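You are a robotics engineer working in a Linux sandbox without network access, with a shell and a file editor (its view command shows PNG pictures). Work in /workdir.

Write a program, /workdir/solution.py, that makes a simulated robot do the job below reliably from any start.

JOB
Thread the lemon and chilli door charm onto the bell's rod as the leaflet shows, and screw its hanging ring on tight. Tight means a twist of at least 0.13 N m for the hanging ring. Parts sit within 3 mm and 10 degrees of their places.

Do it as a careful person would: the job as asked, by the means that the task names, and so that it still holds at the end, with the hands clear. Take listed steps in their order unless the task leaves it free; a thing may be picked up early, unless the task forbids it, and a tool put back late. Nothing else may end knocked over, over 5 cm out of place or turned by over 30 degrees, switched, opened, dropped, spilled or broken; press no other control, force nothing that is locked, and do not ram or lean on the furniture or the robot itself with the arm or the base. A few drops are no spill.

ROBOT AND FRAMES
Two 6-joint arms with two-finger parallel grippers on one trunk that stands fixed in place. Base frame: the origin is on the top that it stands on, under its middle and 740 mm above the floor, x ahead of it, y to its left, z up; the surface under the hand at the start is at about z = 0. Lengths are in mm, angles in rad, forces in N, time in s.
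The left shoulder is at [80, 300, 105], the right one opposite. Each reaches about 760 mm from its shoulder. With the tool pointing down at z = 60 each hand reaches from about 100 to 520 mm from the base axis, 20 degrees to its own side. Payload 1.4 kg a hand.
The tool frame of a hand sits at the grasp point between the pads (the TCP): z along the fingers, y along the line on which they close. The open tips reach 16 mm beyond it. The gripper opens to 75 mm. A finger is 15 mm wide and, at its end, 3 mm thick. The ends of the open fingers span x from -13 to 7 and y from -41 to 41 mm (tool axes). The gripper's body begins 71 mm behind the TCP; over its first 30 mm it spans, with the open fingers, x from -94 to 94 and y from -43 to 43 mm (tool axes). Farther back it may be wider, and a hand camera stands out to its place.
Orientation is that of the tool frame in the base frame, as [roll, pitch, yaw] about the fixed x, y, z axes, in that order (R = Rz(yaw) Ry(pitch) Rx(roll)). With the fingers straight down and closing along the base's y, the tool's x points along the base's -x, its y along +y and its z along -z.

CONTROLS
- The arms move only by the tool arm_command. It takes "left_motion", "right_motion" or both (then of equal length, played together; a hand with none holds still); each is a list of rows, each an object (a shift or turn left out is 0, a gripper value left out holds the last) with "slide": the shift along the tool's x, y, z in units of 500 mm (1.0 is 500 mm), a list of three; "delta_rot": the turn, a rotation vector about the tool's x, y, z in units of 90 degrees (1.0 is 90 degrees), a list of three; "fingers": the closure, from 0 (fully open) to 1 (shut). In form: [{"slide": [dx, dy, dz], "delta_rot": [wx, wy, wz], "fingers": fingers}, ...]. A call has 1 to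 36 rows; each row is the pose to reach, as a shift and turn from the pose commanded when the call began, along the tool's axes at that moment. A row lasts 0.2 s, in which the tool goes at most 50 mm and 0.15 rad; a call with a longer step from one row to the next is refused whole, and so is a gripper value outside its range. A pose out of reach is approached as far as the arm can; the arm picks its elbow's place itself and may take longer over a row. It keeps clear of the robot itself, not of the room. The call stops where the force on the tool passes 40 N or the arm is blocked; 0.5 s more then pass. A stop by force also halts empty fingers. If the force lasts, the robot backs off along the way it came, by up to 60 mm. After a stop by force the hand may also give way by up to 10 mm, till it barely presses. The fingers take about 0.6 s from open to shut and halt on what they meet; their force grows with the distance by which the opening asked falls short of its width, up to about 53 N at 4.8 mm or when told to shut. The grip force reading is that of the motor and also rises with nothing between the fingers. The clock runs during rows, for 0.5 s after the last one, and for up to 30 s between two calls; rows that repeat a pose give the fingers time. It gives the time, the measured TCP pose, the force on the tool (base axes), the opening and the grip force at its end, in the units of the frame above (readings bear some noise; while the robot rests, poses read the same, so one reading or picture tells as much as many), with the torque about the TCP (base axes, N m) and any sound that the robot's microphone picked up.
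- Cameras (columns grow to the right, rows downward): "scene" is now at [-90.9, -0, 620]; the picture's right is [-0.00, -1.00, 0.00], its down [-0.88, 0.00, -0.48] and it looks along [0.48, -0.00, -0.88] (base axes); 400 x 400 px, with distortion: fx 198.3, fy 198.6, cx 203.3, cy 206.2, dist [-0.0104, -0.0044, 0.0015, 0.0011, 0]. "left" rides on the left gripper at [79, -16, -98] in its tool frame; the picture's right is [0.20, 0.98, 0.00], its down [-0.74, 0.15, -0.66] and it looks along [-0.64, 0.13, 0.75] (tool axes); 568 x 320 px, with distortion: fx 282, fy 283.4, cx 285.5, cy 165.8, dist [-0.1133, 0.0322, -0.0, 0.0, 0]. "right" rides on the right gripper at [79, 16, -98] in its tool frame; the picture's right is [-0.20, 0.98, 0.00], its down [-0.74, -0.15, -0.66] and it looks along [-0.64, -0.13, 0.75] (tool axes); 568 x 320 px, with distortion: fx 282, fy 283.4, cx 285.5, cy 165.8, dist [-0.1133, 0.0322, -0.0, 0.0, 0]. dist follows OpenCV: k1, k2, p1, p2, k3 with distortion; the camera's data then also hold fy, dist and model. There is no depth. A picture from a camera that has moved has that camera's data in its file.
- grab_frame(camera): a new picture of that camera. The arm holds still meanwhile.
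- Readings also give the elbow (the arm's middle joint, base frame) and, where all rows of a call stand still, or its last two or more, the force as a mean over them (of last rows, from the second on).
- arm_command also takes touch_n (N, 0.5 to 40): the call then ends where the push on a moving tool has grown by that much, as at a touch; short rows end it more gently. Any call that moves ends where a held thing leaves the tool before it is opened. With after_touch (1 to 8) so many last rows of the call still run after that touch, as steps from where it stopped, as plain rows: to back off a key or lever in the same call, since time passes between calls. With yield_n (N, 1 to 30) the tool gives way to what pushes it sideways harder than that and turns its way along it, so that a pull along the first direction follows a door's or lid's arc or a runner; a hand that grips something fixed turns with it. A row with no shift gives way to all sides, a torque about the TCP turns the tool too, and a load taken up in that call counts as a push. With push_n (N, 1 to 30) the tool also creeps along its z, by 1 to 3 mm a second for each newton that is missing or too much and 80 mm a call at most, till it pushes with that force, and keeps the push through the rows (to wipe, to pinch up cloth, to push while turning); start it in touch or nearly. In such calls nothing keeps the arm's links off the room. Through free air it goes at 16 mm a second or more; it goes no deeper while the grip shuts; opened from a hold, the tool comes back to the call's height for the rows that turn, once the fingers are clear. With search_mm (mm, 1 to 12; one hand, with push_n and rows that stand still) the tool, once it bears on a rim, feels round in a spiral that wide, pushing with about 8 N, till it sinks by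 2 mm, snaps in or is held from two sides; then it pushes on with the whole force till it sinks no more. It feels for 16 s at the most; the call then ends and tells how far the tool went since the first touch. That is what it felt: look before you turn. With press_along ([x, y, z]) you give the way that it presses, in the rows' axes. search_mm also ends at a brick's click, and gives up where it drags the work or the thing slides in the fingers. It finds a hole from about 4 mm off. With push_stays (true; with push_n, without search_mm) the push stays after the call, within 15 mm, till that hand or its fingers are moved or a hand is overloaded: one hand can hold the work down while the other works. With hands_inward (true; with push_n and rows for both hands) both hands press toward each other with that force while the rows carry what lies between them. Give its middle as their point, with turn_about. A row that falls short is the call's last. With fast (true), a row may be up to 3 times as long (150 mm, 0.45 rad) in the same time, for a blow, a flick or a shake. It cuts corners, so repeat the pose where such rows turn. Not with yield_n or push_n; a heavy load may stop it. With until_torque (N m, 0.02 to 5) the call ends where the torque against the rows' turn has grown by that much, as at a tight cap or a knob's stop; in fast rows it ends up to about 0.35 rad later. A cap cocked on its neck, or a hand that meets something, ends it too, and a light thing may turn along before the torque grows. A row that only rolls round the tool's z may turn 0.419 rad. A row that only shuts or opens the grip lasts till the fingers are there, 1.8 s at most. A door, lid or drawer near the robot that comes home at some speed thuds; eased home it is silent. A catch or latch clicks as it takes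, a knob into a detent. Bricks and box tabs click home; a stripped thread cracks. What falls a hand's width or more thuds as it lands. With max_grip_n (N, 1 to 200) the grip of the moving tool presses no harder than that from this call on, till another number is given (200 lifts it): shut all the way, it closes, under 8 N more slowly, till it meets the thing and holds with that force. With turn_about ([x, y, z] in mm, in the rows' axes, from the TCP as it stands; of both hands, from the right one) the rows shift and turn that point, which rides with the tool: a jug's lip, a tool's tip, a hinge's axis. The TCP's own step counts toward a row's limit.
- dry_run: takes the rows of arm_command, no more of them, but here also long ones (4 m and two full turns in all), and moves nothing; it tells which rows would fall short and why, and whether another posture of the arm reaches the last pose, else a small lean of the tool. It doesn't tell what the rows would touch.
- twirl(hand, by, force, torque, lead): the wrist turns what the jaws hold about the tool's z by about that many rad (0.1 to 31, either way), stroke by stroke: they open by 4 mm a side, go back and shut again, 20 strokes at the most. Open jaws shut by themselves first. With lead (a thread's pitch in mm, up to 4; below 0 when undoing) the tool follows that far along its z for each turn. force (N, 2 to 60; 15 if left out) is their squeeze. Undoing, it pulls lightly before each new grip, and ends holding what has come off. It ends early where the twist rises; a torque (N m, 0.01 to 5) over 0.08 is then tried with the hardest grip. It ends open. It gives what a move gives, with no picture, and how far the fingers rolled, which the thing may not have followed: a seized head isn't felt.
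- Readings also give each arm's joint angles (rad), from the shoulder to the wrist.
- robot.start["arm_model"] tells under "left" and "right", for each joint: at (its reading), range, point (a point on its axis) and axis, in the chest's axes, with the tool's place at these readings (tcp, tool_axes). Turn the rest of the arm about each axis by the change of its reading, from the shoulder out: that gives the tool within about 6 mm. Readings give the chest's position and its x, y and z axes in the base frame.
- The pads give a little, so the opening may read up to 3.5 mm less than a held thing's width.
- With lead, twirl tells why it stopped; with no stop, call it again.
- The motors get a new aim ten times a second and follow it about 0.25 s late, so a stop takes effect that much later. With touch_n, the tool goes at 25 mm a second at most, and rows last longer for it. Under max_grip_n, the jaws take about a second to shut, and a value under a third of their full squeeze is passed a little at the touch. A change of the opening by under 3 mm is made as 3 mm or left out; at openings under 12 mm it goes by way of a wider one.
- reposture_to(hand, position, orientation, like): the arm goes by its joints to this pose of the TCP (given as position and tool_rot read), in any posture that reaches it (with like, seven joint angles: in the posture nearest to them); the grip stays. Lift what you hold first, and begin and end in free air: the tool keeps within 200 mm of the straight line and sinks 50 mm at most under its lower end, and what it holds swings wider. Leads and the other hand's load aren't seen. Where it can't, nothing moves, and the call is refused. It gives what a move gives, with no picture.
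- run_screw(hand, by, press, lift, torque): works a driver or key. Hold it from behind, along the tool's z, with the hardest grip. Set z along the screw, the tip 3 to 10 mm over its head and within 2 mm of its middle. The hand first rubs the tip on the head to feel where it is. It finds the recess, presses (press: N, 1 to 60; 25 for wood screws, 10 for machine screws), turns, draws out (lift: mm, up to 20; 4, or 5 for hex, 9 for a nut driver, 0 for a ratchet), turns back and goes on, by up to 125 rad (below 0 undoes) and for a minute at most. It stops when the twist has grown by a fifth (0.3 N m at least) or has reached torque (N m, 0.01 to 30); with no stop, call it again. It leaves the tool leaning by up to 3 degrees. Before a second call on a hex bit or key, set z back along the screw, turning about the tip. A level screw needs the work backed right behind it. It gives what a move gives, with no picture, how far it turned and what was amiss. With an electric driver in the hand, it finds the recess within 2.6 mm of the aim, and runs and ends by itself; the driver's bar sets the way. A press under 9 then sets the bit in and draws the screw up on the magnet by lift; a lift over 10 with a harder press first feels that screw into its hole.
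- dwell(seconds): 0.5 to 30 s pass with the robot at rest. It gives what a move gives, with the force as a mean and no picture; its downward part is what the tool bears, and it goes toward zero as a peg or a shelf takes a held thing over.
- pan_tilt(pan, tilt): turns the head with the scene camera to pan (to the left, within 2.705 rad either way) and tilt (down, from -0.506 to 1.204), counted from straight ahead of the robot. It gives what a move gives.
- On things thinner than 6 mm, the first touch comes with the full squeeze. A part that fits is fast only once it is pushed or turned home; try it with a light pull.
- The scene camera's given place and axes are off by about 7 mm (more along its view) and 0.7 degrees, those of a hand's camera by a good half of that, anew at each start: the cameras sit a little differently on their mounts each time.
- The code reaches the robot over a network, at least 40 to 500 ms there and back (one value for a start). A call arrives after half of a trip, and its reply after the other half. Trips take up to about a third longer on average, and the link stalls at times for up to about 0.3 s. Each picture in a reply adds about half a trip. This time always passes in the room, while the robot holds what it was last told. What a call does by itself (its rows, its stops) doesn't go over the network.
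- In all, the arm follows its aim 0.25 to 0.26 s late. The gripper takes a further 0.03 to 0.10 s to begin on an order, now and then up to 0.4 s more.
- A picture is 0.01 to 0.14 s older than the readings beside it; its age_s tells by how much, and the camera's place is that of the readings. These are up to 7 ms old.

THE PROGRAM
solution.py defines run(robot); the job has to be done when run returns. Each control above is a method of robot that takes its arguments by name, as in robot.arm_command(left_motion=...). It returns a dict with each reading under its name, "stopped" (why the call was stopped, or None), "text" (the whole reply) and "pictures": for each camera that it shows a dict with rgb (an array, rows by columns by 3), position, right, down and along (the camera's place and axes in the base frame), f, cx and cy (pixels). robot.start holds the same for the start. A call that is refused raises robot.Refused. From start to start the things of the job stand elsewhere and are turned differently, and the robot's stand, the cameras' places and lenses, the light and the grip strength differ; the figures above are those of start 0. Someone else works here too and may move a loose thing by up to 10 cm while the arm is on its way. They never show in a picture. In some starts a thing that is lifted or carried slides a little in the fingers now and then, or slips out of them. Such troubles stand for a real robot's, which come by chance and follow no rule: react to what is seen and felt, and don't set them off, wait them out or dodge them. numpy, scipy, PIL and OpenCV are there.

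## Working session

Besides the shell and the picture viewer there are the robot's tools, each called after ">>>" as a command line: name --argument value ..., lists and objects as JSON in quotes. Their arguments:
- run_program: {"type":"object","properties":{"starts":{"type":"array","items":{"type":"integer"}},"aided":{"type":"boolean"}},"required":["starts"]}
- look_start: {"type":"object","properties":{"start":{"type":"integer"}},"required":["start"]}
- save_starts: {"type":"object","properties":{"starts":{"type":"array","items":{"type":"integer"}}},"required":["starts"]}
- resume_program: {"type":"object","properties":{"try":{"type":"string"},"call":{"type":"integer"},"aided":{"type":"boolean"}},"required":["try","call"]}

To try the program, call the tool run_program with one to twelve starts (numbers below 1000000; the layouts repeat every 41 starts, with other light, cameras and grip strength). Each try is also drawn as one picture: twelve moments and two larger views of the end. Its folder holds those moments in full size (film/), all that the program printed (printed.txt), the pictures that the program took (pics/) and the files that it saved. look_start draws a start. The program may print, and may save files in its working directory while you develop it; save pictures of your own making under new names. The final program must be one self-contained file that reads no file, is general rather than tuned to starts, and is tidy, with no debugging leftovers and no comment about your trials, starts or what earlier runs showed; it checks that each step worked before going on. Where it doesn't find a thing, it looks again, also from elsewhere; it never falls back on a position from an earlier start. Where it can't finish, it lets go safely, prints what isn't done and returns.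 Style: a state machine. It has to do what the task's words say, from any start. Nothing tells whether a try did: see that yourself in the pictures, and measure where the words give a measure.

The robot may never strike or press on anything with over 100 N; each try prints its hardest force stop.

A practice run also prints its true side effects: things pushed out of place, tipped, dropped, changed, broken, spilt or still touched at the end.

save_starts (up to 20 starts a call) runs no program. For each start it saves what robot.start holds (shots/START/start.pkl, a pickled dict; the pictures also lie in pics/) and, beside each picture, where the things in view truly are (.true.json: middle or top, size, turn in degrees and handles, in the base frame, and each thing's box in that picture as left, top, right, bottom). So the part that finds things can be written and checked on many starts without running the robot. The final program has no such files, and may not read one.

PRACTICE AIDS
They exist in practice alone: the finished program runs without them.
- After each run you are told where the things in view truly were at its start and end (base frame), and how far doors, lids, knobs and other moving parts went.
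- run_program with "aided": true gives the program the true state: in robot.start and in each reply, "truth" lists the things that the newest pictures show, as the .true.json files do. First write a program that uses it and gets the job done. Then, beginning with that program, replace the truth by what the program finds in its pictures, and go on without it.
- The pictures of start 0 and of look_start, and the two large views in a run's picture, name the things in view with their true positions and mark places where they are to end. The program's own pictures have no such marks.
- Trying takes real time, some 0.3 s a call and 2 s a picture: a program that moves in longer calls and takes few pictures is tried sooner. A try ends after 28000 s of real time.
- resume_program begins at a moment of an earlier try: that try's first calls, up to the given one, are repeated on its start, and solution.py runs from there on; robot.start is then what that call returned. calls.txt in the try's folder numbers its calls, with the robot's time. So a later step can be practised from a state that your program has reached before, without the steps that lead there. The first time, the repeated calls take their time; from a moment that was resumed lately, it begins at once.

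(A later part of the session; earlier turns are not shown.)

```bash
cd /workdir; wc -l src/*; cat src/00_head.py src/10_geom.py src/20_arm.py src/30_shapes.py
```

```text
    25 src/00_head.py
   119 src/10_geom.py
   124 src/20_arm.py
   281 src/30_shapes.py
   220 src/40_vision.py
   212 src/50_room.py
   132 src/60_rig.py
   206 src/70_survey.py
   261 src/75_parts.py
   210 src/80_plan.py
   223 src/85_hands.py
   138 src/88_ring.py
   267 src/90_job.py
  2418 total
"""Thread the lemon and chilli door charm onto the bell's rod and screw its ring on tight.

The program is a state machine (class Job).  It finds the things in the pictures by fitting
their outlines, calibrates both arms on the threading block, and then takes each part in the
leaflet's order.  One hand threads the part while the other hand's camera watches the rod.

Lengths are in mm and angles in rad.  Poses are 4 x 4 matrices in the base frame.
"""
import contextlib
import enum
import itertools
from collections import namedtuple
from dataclasses import dataclass

import cv2
import numpy as np
from scipy.linalg import block_diag
from scipy.optimize import least_squares
from scipy.sparse.csgraph import dijkstra
from scipy.spatial.distance import cdist
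from scipy.spatial.transform import Rotation


class Setback(Exception):
    """A step did not work out as planned."""
# ------------------------------------------------------------------------------ geometry

X, Y, Z = np.eye(3)
DEG = np.pi / 180


def norm(v):
    return np.linalg.norm(v, axis=-1)


def dot(a, b):
    return np.sum(a * b, axis=-1)


def unit(v):
    return v / np.maximum(norm(v), 1e-12)[..., None]


def wrap(angle):
    return (angle + np.pi) % (2 * np.pi) - np.pi


def rot(axis, angle=1.0):
    """Rotation matrices for the rotation vectors axis * angle."""
    v = np.asarray(axis, float) * np.asarray(angle, float)[..., None]
    return Rotation.from_rotvec(v.reshape(-1, 3)).as_matrix().reshape(v.shape + (3,))


def rotvec(R):
    return Rotation.from_matrix(R.reshape(-1, 3, 3)).as_rotvec().reshape(R.shape[:-1])


def turned(R, v):
    return (R @ np.asarray(v, float)[..., None])[..., 0]


def angle_about(axis, a, b):
    """The turn about the axis that takes direction a toward direction b."""
    return np.arctan2(dot(axis, np.cross(a, b)), dot(a, b) - dot(a, axis) * dot(b, axis))


def angle_between(a, b):
    return np.arctan2(norm(np.cross(a, b)), dot(a, b))


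def swing(a, b):
    """The least rotation that takes direction a to direction b."""
    return rot(unit(np.cross(a, b)), angle_between(a, b))


def heading(v):
    return np.arctan2(v[..., 1], v[..., 0])


def pose(R=np.eye(3), p=(0, 0, 0)):
    R, p = np.asarray(R, float), np.asarray(p, float)
    T = np.zeros(np.broadcast_shapes(R.shape[:-2], p.shape[:-1]) + (4, 4))
    T[..., :3, :3], T[..., :3, 3], T[..., 3, 3] = R, p, 1
    return T


def pose_from_axes(axes, p):
    u, _, v = np.linalg.svd(np.array(axes, float).T)
    return pose(u @ v, p)


def axes(T):
    return T[..., :3, :3]


def place(T):
    return T[..., :3, 3]


def inverse(T):
    back = np.swapaxes(axes(T), -1, -2)
    return pose(back, -turned(back, place(T)))


def mapped(T, points):
    """Points (n, 3) or one point, given in the frame T, in T's parent frame."""
    points = np.asarray(points, float)
    if points.ndim == 1:
        return turned(axes(T), points) + place(T)
    return points @ np.swapaxes(axes(T), -1, -2) + place(T)[..., None, :]


def shifted(T, shift):
    return pose(axes(T), place(T) + shift)


def nudged(T, step):
    """T shifted by step[:3] and turned about its own origin by step[3:]."""
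    return pose(rot(step[..., 3:]) @ axes(T), place(T) + step[..., :3])


def step_between(A, B):
    """The step by which A has to be nudged to become B."""
    turn = rotvec(axes(B) @ np.swapaxes(axes(A), -1, -2))
    return np.concatenate([place(B) - place(A), turn], axis=-1)


def about(point, R):
    """The motion that turns by R about a point."""
    return pose(R, point - turned(R, point))


def tool_axes(azimuth, tilt):
    """Fingers down, then tilted toward the azimuth; they close along a level line."""
    return rot(Z, azimuth) @ rot(-Y, tilt) @ np.diag([-1.0, 1.0, -1.0])


def grid(*ranges):
    """All combinations of the ranges' values, as one flat array for each range."""
    return [values.ravel() for values in np.meshgrid(*ranges, indexing="ij")]


def ramp(value, zero, one):
    return np.clip((value - zero) / (one - zero), 0, 1)
# ------------------------------------------------------------------------------ arm model

JOINTS = [0, 1, 3, 4, 5, 6]          # the third of the seven joint readings is a dummy
FULL_OPENING = 75.0


class Arm:
    """Kinematics of one arm, as the motors read it and as it truly stands.

    Joint angles q are always the motors' readings.  The calibration holds the joints' zero
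    errors (6), the camera's mounting error (6) and the tool's error in the home posture (3).
    """

    HOME = np.array([0.007, 0.45, 1.3, 1.41, 1.566, 0.005])
    SPREAD = np.r_[np.array([0.6, 0.4, 0.4, 3.0, 1.5, 3.5]) * DEG,
                   [3.5] * 3, [0.4 * DEG] * 3, [1.5] * 3]
    SAG_PER_NM = np.array([0, 0.025, 0.015, 0.2, 0.1, 0.2]) * DEG
    PLAY = np.array([0, 0.05, 0.1, 0.2, 0.17, 0.1]) * DEG
    STIFFNESS = np.array([80.0, 80, 80, 10, 10, 10])             # N m for a rad of lag
    LINK_KG = np.array([0, 1.3, 1.0, 0.45, 0.4, 0.6])

    def __init__(self, name, start):
        self.name, self.side = name, 1 if name == "left" else -1
        model, chest = start["arm_model"][name], np.array(start["chest position"])
        self.zero = np.array(model["at"])[JOINTS]
        self.limits = np.array(model["range"])[JOINTS]
        self.point = np.array(model["point"])[JOINTS] + chest
        self.axis = unit(np.array(model["axis"])[JOINTS])
        self.flange = pose_from_axes(model["tool_axes"], model["tcp"] + chest)
        p = self.point
        stretched = self.zero[2] - angle_about(self.axis[1], p[2] - p[1], p[3] - p[2])
        self.limits[2, 0] = stretched + 0.15           # keeps off the elbow's singularity
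        self.limits[4] += [0.2, -0.2]                  # and off the wrist's
        self.wrist = p[4] + self.axis[4] * dot(p[5] - p[4], self.axis[4])
        self.mass_at = np.array([p[0], (p[1] + p[2]) / 2, (p[2] + p[3]) / 2, (p[3] + p[4]) / 2,
                                 p[5], mapped(self.flange, [-35, 0, -90])])
        self.note(start)
        self.mount = inverse(self.read) @ camera_pose(start["pictures"][name])
        self.aim = self.read                           # the pose last commanded
        self.set_calibration(np.zeros(15))
        self.load = None                               # the part in the fingers
        self.grasp = None                              # its pose in the tool frame
        self.held_width = None                         # the opening as it read when it was gripped
        self.way_out = []                              # poses that lead out of close quarters

    def note(self, reply):
        R = Rotation.from_euler("xyz", reply[self.name + "_tool_rot"]).as_matrix()
        self.read = pose(R, reply[self.name + "_position"])
        self.q = self.angles(self.read)
        self.width = reply[self.name + "_width"]
        self.force = np.array(reply[self.name + "_wrist_force"])
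        self.torque = np.array(reply[self.name + "_wrist_torque"])

    def links(self, q):
        """The motion of each link from the model's posture to q."""
        motions = about(self.point, rot(self.axis, q - self.zero))
        for j in range(1, 6):
            motions[..., j, :, :] = motions[..., j - 1, :, :] @ motions[..., j, :, :]
        return motions

    def reading(self, q):
        return self.links(q)[..., 5, :, :] @ self.flange

    def angles(self, T):
        """The joint angles for a read pose; out of reach, the elbow's is beyond its limit."""
        p, a, n = self.point, self.axis, self.axis[1]
        G = T @ inverse(self.flange)
        wrist = mapped(G, self.wrist) - p[0]
        d1 = angle_about(a[0], self.wrist - p[0], wrist)
        R, wrist = rot(a[0], -d1) @ axes(G), p[0] + turned(rot(a[0], -d1), wrist)
        last = turned(R, a[5])
        pitch = angle_about(n, np.cross(n, a[5]), np.cross(n, last))
        d5 = angle_about(a[4], a[5], turned(rot(n, -pitch), last))
        d6 = angle_about(a[5], n, turned(rot(a[4], -d5) @ rot(n, -pitch) @ R, n))
        span = wrist + turned(rot(n, pitch), p[3] - self.wrist) - p[1]
        upper, fore = p[2] - p[1], p[3] - p[2]
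        cos = (dot(span, span) - upper @ upper - fore @ fore) / (2 * norm(upper) * norm(fore))
        d3 = np.arccos(np.clip(cos, -1, 1)) - angle_about(n, upper, fore)
        d2 = angle_about(n, upper + turned(rot(n, d3), fore), span)
        return wrap(self.zero + np.stack([d1, d2, d3, pitch - d2 - d3, d5, d6], axis=-1))

    def leeway(self, q):
        """The least angle between a joint and its limit."""
        return np.minimum(q - self.limits[:, 0], self.limits[:, 1] - q).min(axis=-1)

    def sag(self, q):
        """How far the joints give under the arm's own weight, unseen by the motors."""
        links = self.links(q)
        R, t = axes(links), place(links)
        weight = -9.81e-3 * self.LINK_KG[:, None] * Z
        beyond = np.triu(np.ones((6, 6)))
        moment = beyond @ np.cross(turned(R, self.mass_at) + t, weight)
        moment -= np.cross(turned(R, self.point) + t, beyond @ weight)
        torque = dot(turned(R, self.axis), moment)
        return self.SAG_PER_NM * torque + self.PLAY * np.tanh(torque / 0.15)

    def set_calibration(self, values):
        self.calibration, self.offset = values, values[:6]
        drift = place(self.reading(self.HOME + self.offset) - self.reading(self.HOME))
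        self.base = pose(p=values[12:] - drift)
        self.lens = self.mount @ pose(rot(values[9:12]), values[6:9])

    def true_links(self, q):
        return self.base @ self.links(q + self.offset + self.sag(q))

    def tool(self, q=None):
        """The true pose of the tool."""
        return self.true_links(self.q if q is None else q)[..., 5, :, :] @ self.flange

    def solve(self, T):
        """The readings at which the tool truly stands at T."""
        q = self.angles(inverse(self.base) @ T) - self.offset
        return q - self.sag(q)

    def pushing(self, q, point, force):
        """The command under which the soft arm, held at q, exerts a force at a point."""
        links = self.true_links(q)
        lever = point - turned(axes(links), self.point) - place(links)
        torque = dot(turned(axes(links), self.axis), np.cross(lever, force[..., None, :])) / 1000
        return q + torque / self.STIFFNESS


def camera_pose(picture):
    return pose_from_axes([picture[k] for k in ("right", "down", "along")], picture["position"])
# ------------------------------------------------------------------------------ colours
# Each function tells from 0 to 1 how well white-balanced pixels match a material.

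def tints(rgb):
    """Log ratios of red and of blue to green, and the brightness (the table's is about 1)."""
    logs = np.log(rgb + 0.03)
    return logs[..., 0] - logs[..., 1], logs[..., 2] - logs[..., 1], rgb[..., 1]


def yellow(rgb):
    r, b, _ = tints(rgb)
    return ramp(b, -0.45, -0.75) * ramp(r, 0.30, 0.20) * ramp(r, -0.25, -0.12)


def brass(rgb):
    r, b, _ = tints(rgb)
    return ramp(b + r, -0.22, -0.42) * ramp(r, 0.02, 0.10) * ramp(r, 0.65, 0.5)


def wood(rgb):
    r, b, _ = tints(rgb)
    return ramp(r, 0.09, 0.18) * ramp(r, 0.8, 0.6) * ramp(b + r, -0.5, -0.3) * ramp(b, 0.05, -0.05)


def red(rgb):
    r, b, _ = tints(rgb)
    return ramp(r + b, 0.25, 0.5) * ramp(r, 0.3, 0.5)


def green(rgb):
    r, b, _ = tints(rgb)
    return ramp(r, -0.12, -0.3) * ramp(b, -0.1, -0.3)


def steel(rgb):
    r, b, _ = tints(rgb)
    return ramp(b - r, -0.05, 0.1)


def shade(rgb):
    return ramp(rgb[..., 1], 0.6, 0.3)


def pitch_dark(rgb):
    return ramp(rgb[..., 1], 0.2, 0.08)


def black(rgb):
    r, b, v = tints(rgb)
    return ramp(v, 0.55, 0.38) * ramp(np.abs(r), 0.22, 0.12) * ramp(b, -0.2, -0.08)


# ------------------------------------------------------------------------------ shapes

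class Shape:
    """A union of convex pieces of one colour; each piece is given by its corners.

    A flat mark on a surface is seen only from the side that it is facing.
    """

    def __init__(self, colour, pieces, facing=None):
        self.colour, self.corners, self.facing = colour, np.vstack(pieces), facing
        ends = np.cumsum([len(piece) for piece in pieces])
        self.pieces = np.split(np.arange(ends[-1]), ends[:-1])


def box(low, high):
    return np.array(list(itertools.product(*zip(low, high))), float)


def slab(half, top, bevel=0.7):
    return np.vstack([box([*-half, bevel], [*half, top - bevel]),
                      box([*(bevel - half), 0], [*(half - bevel), top])])


def hoop(middle, normal, radius, count=24):
    across = turned(swing(Z, normal), X) if normal[2] > -0.999 else X
    spokes = turned(rot(unit(normal), np.arange(count) * 2 * np.pi / count), across)
    return np.asarray(middle, float) + radius * spokes


def lathe(*profile, count=32):
    """A convex solid of revolution about z from (radius, z) pairs."""
    return np.vstack([hoop(z * Z, Z, radius, count) for radius, z in profile])


def tube(spine):
    """Convex pieces along a spine of (x, y, z, radius) rows."""
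    spine = np.array(spine, float)
    ahead = unit(np.gradient(spine[:, :3], axis=0))
    hoops = [hoop(row[:3], way, row[3], 16) for row, way in zip(spine, ahead)]
    return [np.vstack(pair) for pair in zip(hoops, hoops[1:])]


def mouths(colour, radius, half):
    """The two dark ends of a hole along z."""
    return [Shape(colour, [hoop(half * end, Z, radius)], end) for end in (Z, -Z)]


def balls_along(a, b, radius, count):
    return np.c_[np.linspace(a, b, count), np.full(count, radius)]


def moved_balls(T, balls):
    middles = mapped(T, balls[:, :3])
    return np.concatenate([middles, np.broadcast_to(balls[:, 3:], middles.shape[:-1] + (1,))], -1)


# ------------------------------------------------------------------------------ the things
# Block, board, tray and leaflet have their origin on the table and y away from the robot.

BLOCK_HALF, BLOCK_TOP = np.array([65.0, 65.0]), 20.0
BOARD_HALF, BOARD_TOP = np.array([85.0, 80.0]), 10.0
TRAY_HALF, TRAY_FLOOR, TRAY_RIM = np.array([85.0, 120.0]), 4.0, 12.0
BELL_TOP, ROD_TOP = 60.0, 208.0
BLOCK = [Shape(wood, [slab(BLOCK_HALF, BLOCK_TOP), lathe((37, BLOCK_TOP), (37, 28))])]
BOARD = [Shape(wood, [slab(BOARD_HALF, BOARD_TOP)])]
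TRAY = [Shape(steel, [np.vstack([hoop([*(corner * (TRAY_HALF - 12)), z], Z, radius)
                                 for corner in itertools.product((1, -1), (1, -1))
                                 for z, radius in [(0, 9), (11, 12)]])])]
PEG_BALLS = np.array([[x, y, z, 3.5] for x, y in [(-40, 35), (45, 35), (0, -45)]
                      for z in (15, 21)])
BELL_BALLS = np.vstack([[[0, 0, 28, 28], [0, 0, 43, 20]],
                        np.c_[hoop(20 * Z, Z, 30, 16), np.full(16, 9)]])
ROD_BALLS = balls_along(BELL_TOP * Z, (ROD_TOP - 3) * Z, 3.5, 28)

# The card leans back.  Its print, as cells of little (+) and much (#) ink, identifies it.
LEAFLET_SIZE, LEAFLET_FOOT, LEAFLET_LEAN = np.array([420.0, 297.0]), -96.0, 30.5 * DEG
LEAFLET_CARD = pose(rot(X, -LEAFLET_LEAN), LEAFLET_FOOT * Y)
LEAFLET_PRINT = """
    .++.+.+++.+.....++++......................
    .++++++++.+.++++++#+......................
    .+.......+.....##+.....+#+.....++#......+.
    ...............++......+.........+........
    ............#+......##......#+......++....
    ............#+.....+##......#.......#+....
    ....+.......+.......+.......#.......#+....
    ....##......##......++......#+......##....
    .+.....+++.....++#.....+.#.....++.........
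    .+...............+............++..........
    ....#+......#+......++.......+............
    ...+##......##......##......+#............
    ....#+......#+......++....................
    ....#+......#+......++.....+#++...........
    .....................+++.+###++...........
    ..........#+.................+##+.........
    .........###+.............+.########+.....
    ..........##.............############.....
    ..........##.............###########......
    ..........##................######........
    ..........+...................++..........""".split()


def rod_shapes(bare_from):
    return [Shape(brass, [lathe((2.5, bare_from), (2.5, ROD_TOP - 3), (1, ROD_TOP), count=16)])]


# A part has its origin in the middle of its hole, and the hole along z.
#   shapes, mouths: what is seen of it      balls: what it fills
#   core: balls that touch its outline from whatever side it is seen, the fattest first
#   half: half the hole's length            rests: its poses when it lies on a flat top
#   round: whether it looks the same when spun about its hole or turned end for end
@dataclass(eq=False)
class Kind:
    name: str
    shapes: list
    mouths: list
    balls: np.ndarray
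    core: np.ndarray
    half: float
    rests: np.ndarray
    round: bool


POD = np.array([[-30.8, 2.7, 0, 4.2], [-27.8, 2.6, 0, 7.2], [-20.8, 1.7, 0, 8.4],
                [-10.8, 0.8, 0, 8.2], [1.2, 0.3, 0, 8.4], [11.2, 0.7, 0, 8.0],
                [21.2, 1.9, 0, 7.0], [31.2, 3.8, 0, 5.2], [41.2, 6.4, 0, 3.1],
                [52.4, 10.2, 0, 0.7]])
STEM = np.array([[-31.5, 2.2, 0, 2.9], [-38, 3.8, 0, 2.0], [-44.5, 9.5, 0, 1.7]])
EYE_MIDDLE = 20.8 * Z
EYE = np.array([[*(EYE_MIDDLE + 12.1 * rot(Y, a)[:, 2]), 2.8]
                for a in np.arange(-1, 26) * 15 * DEG])


def resting(*tilts_and_heights):
    return np.array([pose(rot(X, tilt * DEG), height * Z) for tilt, height in tilts_and_heights])


def chilli(name, colour):
    pod = [np.clip(piece, [-99, -99, -7], [99, 99, 7]) for piece in tube(POD)]
    balls = np.vstack([POD, STEM, (POD[2:-1] + POD[3:]) / 2])
    balls[:, 3] = np.clip(balls[:, 3], 2, 7.5)
    return Kind(name, [Shape(colour, pod), Shape(green, tube(STEM))], [], balls,
                POD[[4, 1, 2, 3, 5, 6, 7, 8, 9]], 7.0, resting((0, 7), (180, 7)), False)


BEAD = Kind("coal bead", [Shape(black, [lathe((6, -8), (11.5, -4), (11.5, 4), (6, 8))])],
            mouths(pitch_dark, 3.7, 7.2), np.c_[hoop(0 * Z, Z, 4.5, 6), np.full(6, 7.7)],
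            np.array([[0, 0, 0, 10.3]]), 8.0, resting((0, 8), (45, 10.5), (90, 11.3)), True)
LEMON = Kind("lemon", [Shape(yellow, [lathe(*[(22.65 * np.cos(a) ** 0.85, 25.7 * np.sin(a))
                                              for a in np.linspace(-1.38, 1.38, 17)])])],
             mouths(shade, 3.7, 23.8), balls_along(-3 * Z, 3 * Z, 22.5, 2),
             np.array([[0, 0, 0, 22.6]]), 25.0, resting((0, 25), (50, 24), (90, 22.4)), True)
GREEN, RED = chilli("green chilli", green), chilli("red chilli", red)
RING = Kind("hanging ring", [Shape(brass, [lathe((7.45, -6.5), (7.45, 7.2))] + tube(EYE)[1:-1])],
            [], np.vstack([[[0, 0, 0, 8]], EYE[1:-2:2]]), np.vstack([[[0, 0, 0, 7.2]], EYE[1:-2:2]]),
            6.5, resting((100, 8.4), (78, 8.6), (120, 14)), False)
KINDS = [LEMON, RED, GREEN, RING, BEAD]

# The leaflet's steps: the part, the height at which its middle comes to rest on the rod, and for
# a chilli its turn about the rod, as the leaflet's view from above shows it.
Step = namedtuple("Step", "kind seat yaw")
STEPS = [Step(BEAD, 68.0, None), Step(LEMON, 101.0, None), Step(GREEN, 133.0, 1 * DEG),
         Step(RED, 147.0, 170 * DEG), Step(GREEN, 161.0, 15.5 * DEG),
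         Step(RED, 175.0, 186.5 * DEG), Step(GREEN, 189.0, -7 * DEG), Step(RING, 205.5, None)]
RING_DRAG = -3 * DEG                  # how far the ring takes the top chilli along as it seats
TIGHT_NM = 0.13
FLIP, HALF_TURN = pose(rot(X, np.pi)), pose(rot(Z, np.pi))


def look_alikes(kind, count):
    """Turns of a part that change nothing; count is the number of spins for a round one."""
    if not kind.round:
        return np.array([np.eye(4), HALF_TURN][:1 + (kind is RING)])
    spins = pose(rot(Z, np.arange(count) * 2 * np.pi / count))
    return np.concatenate([spins, spins @ FLIP])


class Part:
    def __init__(self, kind, T, score=0.0):
        self.kind, self.pose, self.score = kind, T, score

    def balls(self):
        return moved_balls(self.pose, self.kind.balls)


# ------------------------------------------------------------------------------ the hands

def finger_pieces(width):
    """The convex pieces of both fingers' ends in the tool frame, as the own camera sees them."""
    sections = [(14.8, -5.3, 6.55, 0.0, 2.9, 2.9), (-10.6, -28.4, 5.95, 0.85, 7.8, 3.1),
                (-57.2, -71.0, 5.2, 5.2, 28.0, 11.2)]
    pieces = []
    for side in (1, -1):
        cuts = [[[x, side * (width / 2 + y), z]
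                 for x, y in [(far, inner), (near, inner), (near, outer), (far, far_outer)]]
                for z, far, near, inner, outer, far_outer in sections]
        pieces += [np.vstack(pair) for pair in zip(cuts, cuts[1:])]
    return pieces


def hand_pieces(width):
    """Convex pieces that take in all of the hand that can show in a picture."""
    roots = [np.vstack([box([-75, side * (width / 2 + 5), -72], [9, side * (width / 2 + 18), -57]),
                        box([-20, side * (width / 2 + 5), -72], [9, side * (width / 2 + 31), -54])])
             for side in (1, -1)]
    return finger_pieces(width) + roots + [box([-85, -48, -90], [12, 48, -70])]


def finger_balls():
    """Balls that fill a finger whose inner face is at y = 0."""
    rows = []
    for z, radius in [(14.5, 1.5), (10, 2), (5, 2.5), (-1, 3.2), (-8, 4), (-17, 5.5), (-28, 8),
                      (-42, 11.5), (-58, 16)]:
        far = np.interp(z, [-46, -41, -30, -15.5, 16], [-99, -80, -55, -36, -4.5]) + 0.7 * radius
        near = 7 - 0.7 * radius
        count = int((near - far) / max(1.7 * radius, 4.5)) + 2
        rows.append(balls_along([far, radius, z], [near, radius, z], radius, count))
    return np.vstack(rows)


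FINGER_BALLS = finger_balls()


def hand_balls(side, width):
    finger = FINGER_BALLS + [0, width / 2, 0, 0]
    rail = [[x, y, -81, 17] for x in (-85, -58, -30, -3) for y in (-30, 0, 30)]
    motor = [[-44, 0, z, 33] for z in (-112, -135)]
    stalk = balls_along([-10, -5 * side, -130], [70, -15 * side, -110], 8, 7)
    return np.vstack([finger, finger * [1, -1, 1, 1], rail, motor, stalk,
                      [[86, -17.4 * side, -106, 17]]])
```

```bash
cd /workdir; cat src/50_room.py src/60_rig.py
```

```text
# ------------------------------------------------------------------------------ free space

SAFE_HEIGHT = 55.0                   # with the travel margin, this clears all that lies about
TRAVEL_MARGIN = 12.0
TABLE_SPOTS = np.stack(grid(np.arange(-60, 640, 40.0), np.arange(-640, 641, 40.0), [0.0]), axis=1)


def on_table(points, margin=0):
    x, y = points[..., 0], points[..., 1]
    return (x > margin - 120) & (x < 680 - margin) & (np.abs(y) < 680 - margin)


def arm_balls(arm, q, width=None, carried=None):
    """Balls (n, m, 4) that fill an arm and its hand in the postures q (n, 6).

    Opening and load are the present ones, unless a width and carried balls are given.
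    """
    links = arm.true_links(q)
    if width is None and arm.load is not None:
        carried = moved_balls(arm.grasp, arm.load.kind.balls)
    hand = hand_balls(arm.side, arm.width if width is None else width)
    if carried is not None:
        hand = np.vstack([hand, carried])
    p = arm.point
    limbs = [(1, balls_along(0.7 * p[1] + 0.3 * p[2], p[2], 44, 5)),
             (2, balls_along(p[2], p[3], 40, 7)), (3, balls_along(p[3], p[4], 37, 3)),
             (4, balls_along(p[4], arm.wrist, 37, 2)[1:])]
    return np.concatenate([moved_balls(links[:, j], balls) for j, balls in limbs]
                          + [moved_balls(links[:, 5] @ arm.flange, hand)], axis=1)


def slab_gap(T, half, top, points):
    """Distance of points from a slab that lies on the table."""
    local = mapped(inverse(T), points)
    beyond = np.concatenate([np.abs(local[..., :2]) - half, local[..., 2:] - top], axis=-1)
    return norm(np.maximum(beyond, 0)) + np.minimum(beyond.max(axis=-1), 0)


def ball_gap(balls, others):
    """The least gap between each set of balls (n, m, 4) and the other balls (k, 4)."""
    gaps = np.full(len(balls), 999.0)
    for i, own in enumerate(balls):
        low, high = own[:, :3].min(axis=0) - 110, own[:, :3].max(axis=0) + 110
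        near = others[np.all((others[:, :3] > low) & (others[:, :3] < high), axis=1)]
        if len(near):
            gaps[i] = np.min(cdist(own[:, :3], near[:, :3]) - own[:, 3:] - near[:, 3])
    return gaps


class Room:
    """Where the things stand, and how far a posture keeps from them."""

    def __init__(self, arms):
        self.arms = arms
        self.block = self.rod = self.board = self.tray = self.leaflet = None
        self.loose = []               # parts that lie about
        self.threaded = []            # parts on the rod, from the bottom up
        self.seen = np.zeros(len(TABLE_SPOTS), bool)

    def other(self, arm):
        return self.arms[arm is self.arms[0]]

    def forget(self, part):
        """Drop a part from the list; the table round it has to be looked at anew."""
        self.loose = [other for other in self.loose if other is not part]
        self.seen &= norm(TABLE_SPOTS - place(part.pose)) > 160

    def leaflet_gap(self, points):
        x, y, z = np.moveaxis(mapped(inverse(self.leaflet), points), -1, 0)
        face = z * np.sin(LEAFLET_LEAN) - (y - LEAFLET_FOOT) * np.cos(LEAFLET_LEAN)
        return np.maximum.reduce([face, np.abs(x) - LEAFLET_SIZE[0] / 2, z - 265])

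    def floor(self, point):
        """The height of what lies under a point."""
        tops = [(self.block, BLOCK_HALF, BLOCK_TOP), (self.board, BOARD_HALF, BOARD_TOP),
                (self.tray, TRAY_HALF, TRAY_FLOOR)]
        return max([0.0] + [top for T, half, top in tops
                            if T is not None and slab_gap(T, half, 999, point) < 0])

    def gap(self, balls, floor=0.0, skip=()):
        """The least gap between each set of balls and the things, but for those to skip."""
        points = balls[..., :3]
        x, y, z = np.moveaxis(points, -1, 0)
        gaps = [z - floor, 610 - x, x + 200, 650 - np.abs(y), np.hypot(x + 15, y) - 50,
                self.leaflet_gap(points) - 6, slab_gap(self.block, BLOCK_HALF, BLOCK_TOP, points)]
        others = [moved_balls(self.block, BELL_BALLS)]
        for arm in self.arms:
            foot = pose(p=arm.point[0] * [1, 1, 0])
            gaps += [slab_gap(foot, np.array([38, 102]), 22, points),
                     slab_gap(foot, np.array([42, 48]), 70, points)]
        if self.board is not None:
            gaps.append(slab_gap(self.board, BOARD_HALF, BOARD_TOP, points))
            others.append(moved_balls(self.board, PEG_BALLS))
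        if self.tray is not None:
            hollow = -slab_gap(self.tray, TRAY_HALF - 8, 999, points)
            gaps += [slab_gap(self.tray, TRAY_HALF, TRAY_FLOOR, points),
                     np.maximum(slab_gap(self.tray, TRAY_HALF, TRAY_RIM, points), hollow)]
        if "rod" not in skip:
            others.append(moved_balls(self.rod, ROD_BALLS))
        others += [part.balls() for part in self.loose + self.threaded if part not in skip]
        solid = (np.minimum.reduce(gaps) - balls[..., 3]).min(axis=-1)
        return np.minimum(solid, ball_gap(balls, np.vstack(others)))

    def own_gap(self, arm, balls):
        """How far an arm's hand keeps from its own shoulder and upper arm."""
        shoulder = balls_along(arm.point[0], arm.point[1], 55, 2)
        upper_arm = norm(balls[:, 15:, None, :3] - balls[:, None, :4, :3]) - balls[:, 15:, 3:] - 40
        return np.minimum(ball_gap(balls[:, 12:], shoulder), upper_arm.min(axis=(1, 2)))

    def clearance(self, arm, q):
        """How far the arm keeps from everything when it travels through the postures q."""
        balls, other = arm_balls(arm, q), self.other(arm)
        gap = np.minimum(self.gap(balls, SAFE_HEIGHT), self.own_gap(arm, balls))
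        gap = np.minimum(gap, ball_gap(balls, arm_balls(other, other.q[None])[0]) - 5)
        return np.where(arm.leeway(q) > 0.015, gap, -999)

    def spare(self, arm, q, width, skip, carried=None):
        """The room to spare in close work, beyond a margin that grows away from the fingertips."""
        balls = arm_balls(arm, q, width, carried)
        tips = mapped(arm.tool(q), 12 * Z)[:, None]
        balls[..., 3] += np.clip(0.06 * (norm(balls[..., :3] - tips) - width / 2), 0.4, 10)
        return np.minimum(self.gap(balls, 0, skip), self.own_gap(arm, balls))

    def move_block(self, T):
        """Note that the block stands at T, with all that is on it."""
        motion = T @ inverse(self.block)
        self.block, self.rod = T, motion @ self.rod
        for part in self.threaded:
            part.pose = motion @ part.pose

    def on_rod(self, height, yaw):
        """Poses on the rod; the yaw counts from the block's x axis."""
        return pose(axes(self.block) @ rot(Z, yaw), mapped(self.rod, np.multiply.outer(height, Z)))

    def yaw_of(self, T):
        return wrap(heading(T[:3, 0]) - heading(self.block[:3, 0]))

    def open_spots(self, part, radius, unseen=False):
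        """Points on the table that were seen empty, with that much room round them."""
        spots = TABLE_SPOTS[(self.seen | unseen) & on_table(TABLE_SPOTS, 140)]
        balls = np.c_[spots + 3 * Z, np.full(len(spots), radius)][:, None]
        return spots[self.gap(balls, -999, [part]) > 0]

    def route(self, arm, start, goal, rng):
        """Postures between which straight joint moves lead freely from start to goal."""
        nodes = np.vstack([start, goal])
        needs = np.minimum(self.clearance(arm, nodes) - 1.5, TRAVEL_MARGIN)

        def is_free(i, j):
            way = joint_line(arm, nodes[i], nodes[j], 12, 0.07)
            from_ends = (np.abs(way[:, None] - nodes[:2]) * JOINT_LEVER).sum(axis=-1)
            need = np.minimum(TRAVEL_MARGIN, (needs + 0.1 * from_ends).min(axis=1))
            return all(np.all(self.clearance(arm, way[k::4]) > need[k::4])
                       for k in range(min(4, len(way))))

        if is_free(0, 1):
            return nodes
        for count in (150, 500):
            nodes = np.vstack([nodes[:2], self.waypoints(arm, start, goal, count, rng)])
            cost = norm((nodes[:, None] - nodes) * JOINT_LEVER) + 40
            cost[0, 1] = cost[1, 0] = 0
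            passed = set()
            for _ in range(2 * count):
                before = dijkstra(cost, indices=1, return_predecessors=True)[1]
                if before[0] < 0:
                    break
                path = [0]
                while path[-1] != 1:
                    path.append(before[path[-1]])
                for i, j in zip(path, path[1:]):
                    if (i, j) not in passed and not is_free(i, j):
                        cost[i, j] = cost[j, i] = 0
                        break
                    passed.add((i, j))
                else:
                    return nodes[path]
        raise Setback(f"no free way for the {arm.name} arm")

    def waypoints(self, arm, start, goal, count, rng):
        ends = np.array([start, goal])
        share = rng.uniform(0, 1, (count, 1))
        a, b = place(arm.tool(ends))
        p = a + share * (b - a) + rng.normal(0, 70, (count, 3))
        p[:, 2] = rng.uniform(90, 330, count)
        azimuth = heading(p - arm.point[0]) + rng.uniform(-1.2, 1.2, count)
        q = np.vstack([arm.solve(pose(tool_axes(azimuth, rng.uniform(0, 1.4, count)), p)),
                       ends[rng.integers(2, size=count // 2)]
                       + rng.normal(0, 0.2, (count // 2, 6))])
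        q = q[arm.leeway(q) > 0.03]
        return q[self.clearance(arm, q) > TRAVEL_MARGIN + 3]


JOINT_LEVER = np.array([400, 400, 300, 220, 180, 120])       # mm of travel for a rad, roughly


def step_count(A, B, mm, rad):
    step = step_between(A, B)
    return int(max(norm(step[:3]) / mm, norm(step[3:]) / rad)) + 1


def straight_line(A, B, mm, rad):
    """Poses from A (left out) to B in steps no longer than given."""
    count = step_count(A, B, mm, rad)
    return nudged(A, np.arange(1, count + 1)[:, None] / count * step_between(A, B))


def joint_line(arm, a, b, mm, rad):
    """Postures from a (left out) to b, in steps of the tool no longer than about those given."""
    rough = arm.reading(np.linspace(a, b, 9))
    steps = step_between(rough[:-1], rough[1:])
    count = int(8 * max(norm(steps[:, :3]).max() / mm, norm(steps[:, 3:]).max() / rad)) + 1
    return np.linspace(a, b, count + 1)[1:]
# ------------------------------------------------------------------------------ moving and looking

# A fading shake at the end of a move frees the joints from their friction.
SETTLING = np.array([(1 - k / 10) * np.array([np.cos(2.1 * k), np.sin(2.1 * k),
                                              np.cos(1.6 * k + 1)]) for k in range(1, 11)])
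GRIP_N = 25


class Rig:
    """The robot's controls, in terms of true poses and free paths."""

    def __init__(self, robot):
        self.robot = robot
        self.arms = [Arm("left", robot.start), Arm("right", robot.start)]
        self.room = Room(self.arms)
        self.gains = {name: white_balance(picture)
                      for name, picture in robot.start["pictures"].items()}
        self.rng = np.random.default_rng(0)
        self.stop = None              # why the last call ended early

    def command(self, arm, rows, **options):
        """One call for one arm.  Returns whether it ran to its end."""
        try:
            reply = self.robot.arm_command(**{arm.name + "_motion": rows}, **options)
        except self.robot.Refused as refusal:
            raise Setback(f"a move was refused: {refusal}") from refusal
        for each in self.arms:
            each.note(reply)
        short = [key for key in reply if "out of reach" in key]
        self.stop = reply["stopped"] or (short[0] if short else None)
        if self.stop:
            arm.aim = arm.read
        return not self.stop

    def play(self, arm, q, shake=0.0, **options):
        """Go through the postures q, a row for each; shake is the settling's size in mm."""
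        poses = arm.reading(np.atleast_2d(q))
        if np.any(shake):
            poses = np.concatenate([poses, shifted(poses[-1], shake * SETTLING)])
        for part in np.array_split(poses, len(poses) // 31 + 1):
            steps = inverse(arm.aim) @ part
            rows = [{"slide": list(shift / 500), "delta_rot": list(turn / (np.pi / 2))}
                    for shift, turn in zip(place(steps), rotvec(axes(steps)))]
            if not self.command(arm, rows, **options):
                return False
            arm.aim = part[-1]
        if np.min(shake) >= 1:
            arm.aim = nudged(arm.aim, 0.5 * step_between(arm.aim, arm.read))
        return True

    def aimed_at(self, arm):
        """The true pose that the last command stands for."""
        return arm.tool(arm.angles(arm.aim))

    def glide(self, arm, *goals, mm=12.0, rad=0.06, shake=0.0, **options):
        """Move the tool in straight lines.  Returns whether it got to the last goal."""
        corners = [self.aimed_at(arm), *goals]
        q = arm.solve(np.concatenate([straight_line(a, b, mm, rad)
                                      for a, b in zip(corners, corners[1:])]))
        if arm.leeway(q).min() < -0.02:
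            raise Setback(f"a straight move is out of the {arm.name} arm's reach")
        return self.play(arm, q, shake, **options)

    def withdraw(self, arm):
        """Take a hand out of close quarters, by the way that was noted when it went in."""
        if arm.way_out and not self.glide(arm, *arm.way_out, mm=8):
            del arm.way_out[:-1]
            raise Setback(f"the {arm.name} arm was stopped: {self.stop}")
        arm.way_out = []

    def travel(self, arm, goal, shake=1.5):
        """Go to a posture along a free path."""
        self.withdraw(arm)
        nodes = self.room.route(arm, arm.angles(arm.aim), goal, self.rng)
        way = np.vstack([joint_line(arm, a, b, 28, 0.1) for a, b in zip(nodes, nodes[1:])])
        if not self.play(arm, way, shake):
            raise Setback(f"the {arm.name} arm was stopped: {self.stop}")

    def set_opening(self, arm, width):
        closure = float(np.clip(1 - width / FULL_OPENING, 0, 1))
        self.command(arm, [{"fingers": closure}])

    def grip(self, arm, force=GRIP_N):
        self.command(arm, [{"fingers": 1.0}], max_grip_n=force)

    def park(self, arm):
        """Put the arm out to its side, clear of the other arm and of the scene camera's view."""
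        azimuth = 50 * DEG * arm.side
        p = arm.point[0] * [1, 1, 0] + turned(rot(Z, azimuth), [250, 0, 170])
        goal = arm.solve(pose(tool_axes(azimuth, 25 * DEG), p))
        if np.abs(goal - arm.q).max() > 0.05:
            self.travel(arm, goal, shake=0)

    def look(self, arm):
        picture = self.robot.grab_frame(camera=arm.name)["pictures"][arm.name]
        view = View(picture, arm.tool() @ arm.lens, self.gains[arm.name])
        hand = [mapped(arm.tool(), piece) for piece in hand_pieces(arm.width)]
        view.hidden = view.cover(hand, 3)
        return view

    def look_from_head(self):
        picture = self.robot.grab_frame(camera="scene")["pictures"]["scene"]
        return View(picture, camera_pose(picture), self.gains["scene"])

    def turn_head(self, pan, tilt):
        self.robot.pan_tilt(pan=pan, tilt=tilt)

    def viewpoints(self, arm, target, distances, tilts, below=(10, 22), aside=12, count=600):
        """Random postures in which the hand's camera sees a point beyond the fingertips.

        The ranges give its distance, the tool's tilt, and how many degrees the point lies below
        the camera's axis and to its side.
        """
        uniform = self.rng.uniform
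        azimuth = heading(target - arm.point[0]) + uniform(-1.9, 1.9, count)
        R = tool_axes(azimuth, uniform(*tilts, count) * DEG)
        sight = unit(np.c_[np.tan(uniform(-aside, aside, count) * DEG),
                           -np.tan(uniform(*below, count) * DEG), np.ones(count)])
        in_tool = mapped(arm.lens, sight * uniform(*distances, (count, 1)))
        q = arm.solve(pose(R, target - turned(R, in_tool)))
        return q[arm.leeway(q) > 0.05]

    def first_free(self, arm, q, merit, busy=None):
        """Of the postures q, the best that keeps clear of everything and of any busy balls."""
        for group in np.array_split(q[np.argsort(-merit)], len(q) // 20 + 1):
            if len(group):
                free = self.room.clearance(arm, group) > TRAVEL_MARGIN + 3
                if free.any() and busy is not None:
                    free &= ball_gap(arm_balls(arm, group), busy) > TRAVEL_MARGIN + 8
                if free.any():
                    return group[np.argmax(free)]
        return None
```

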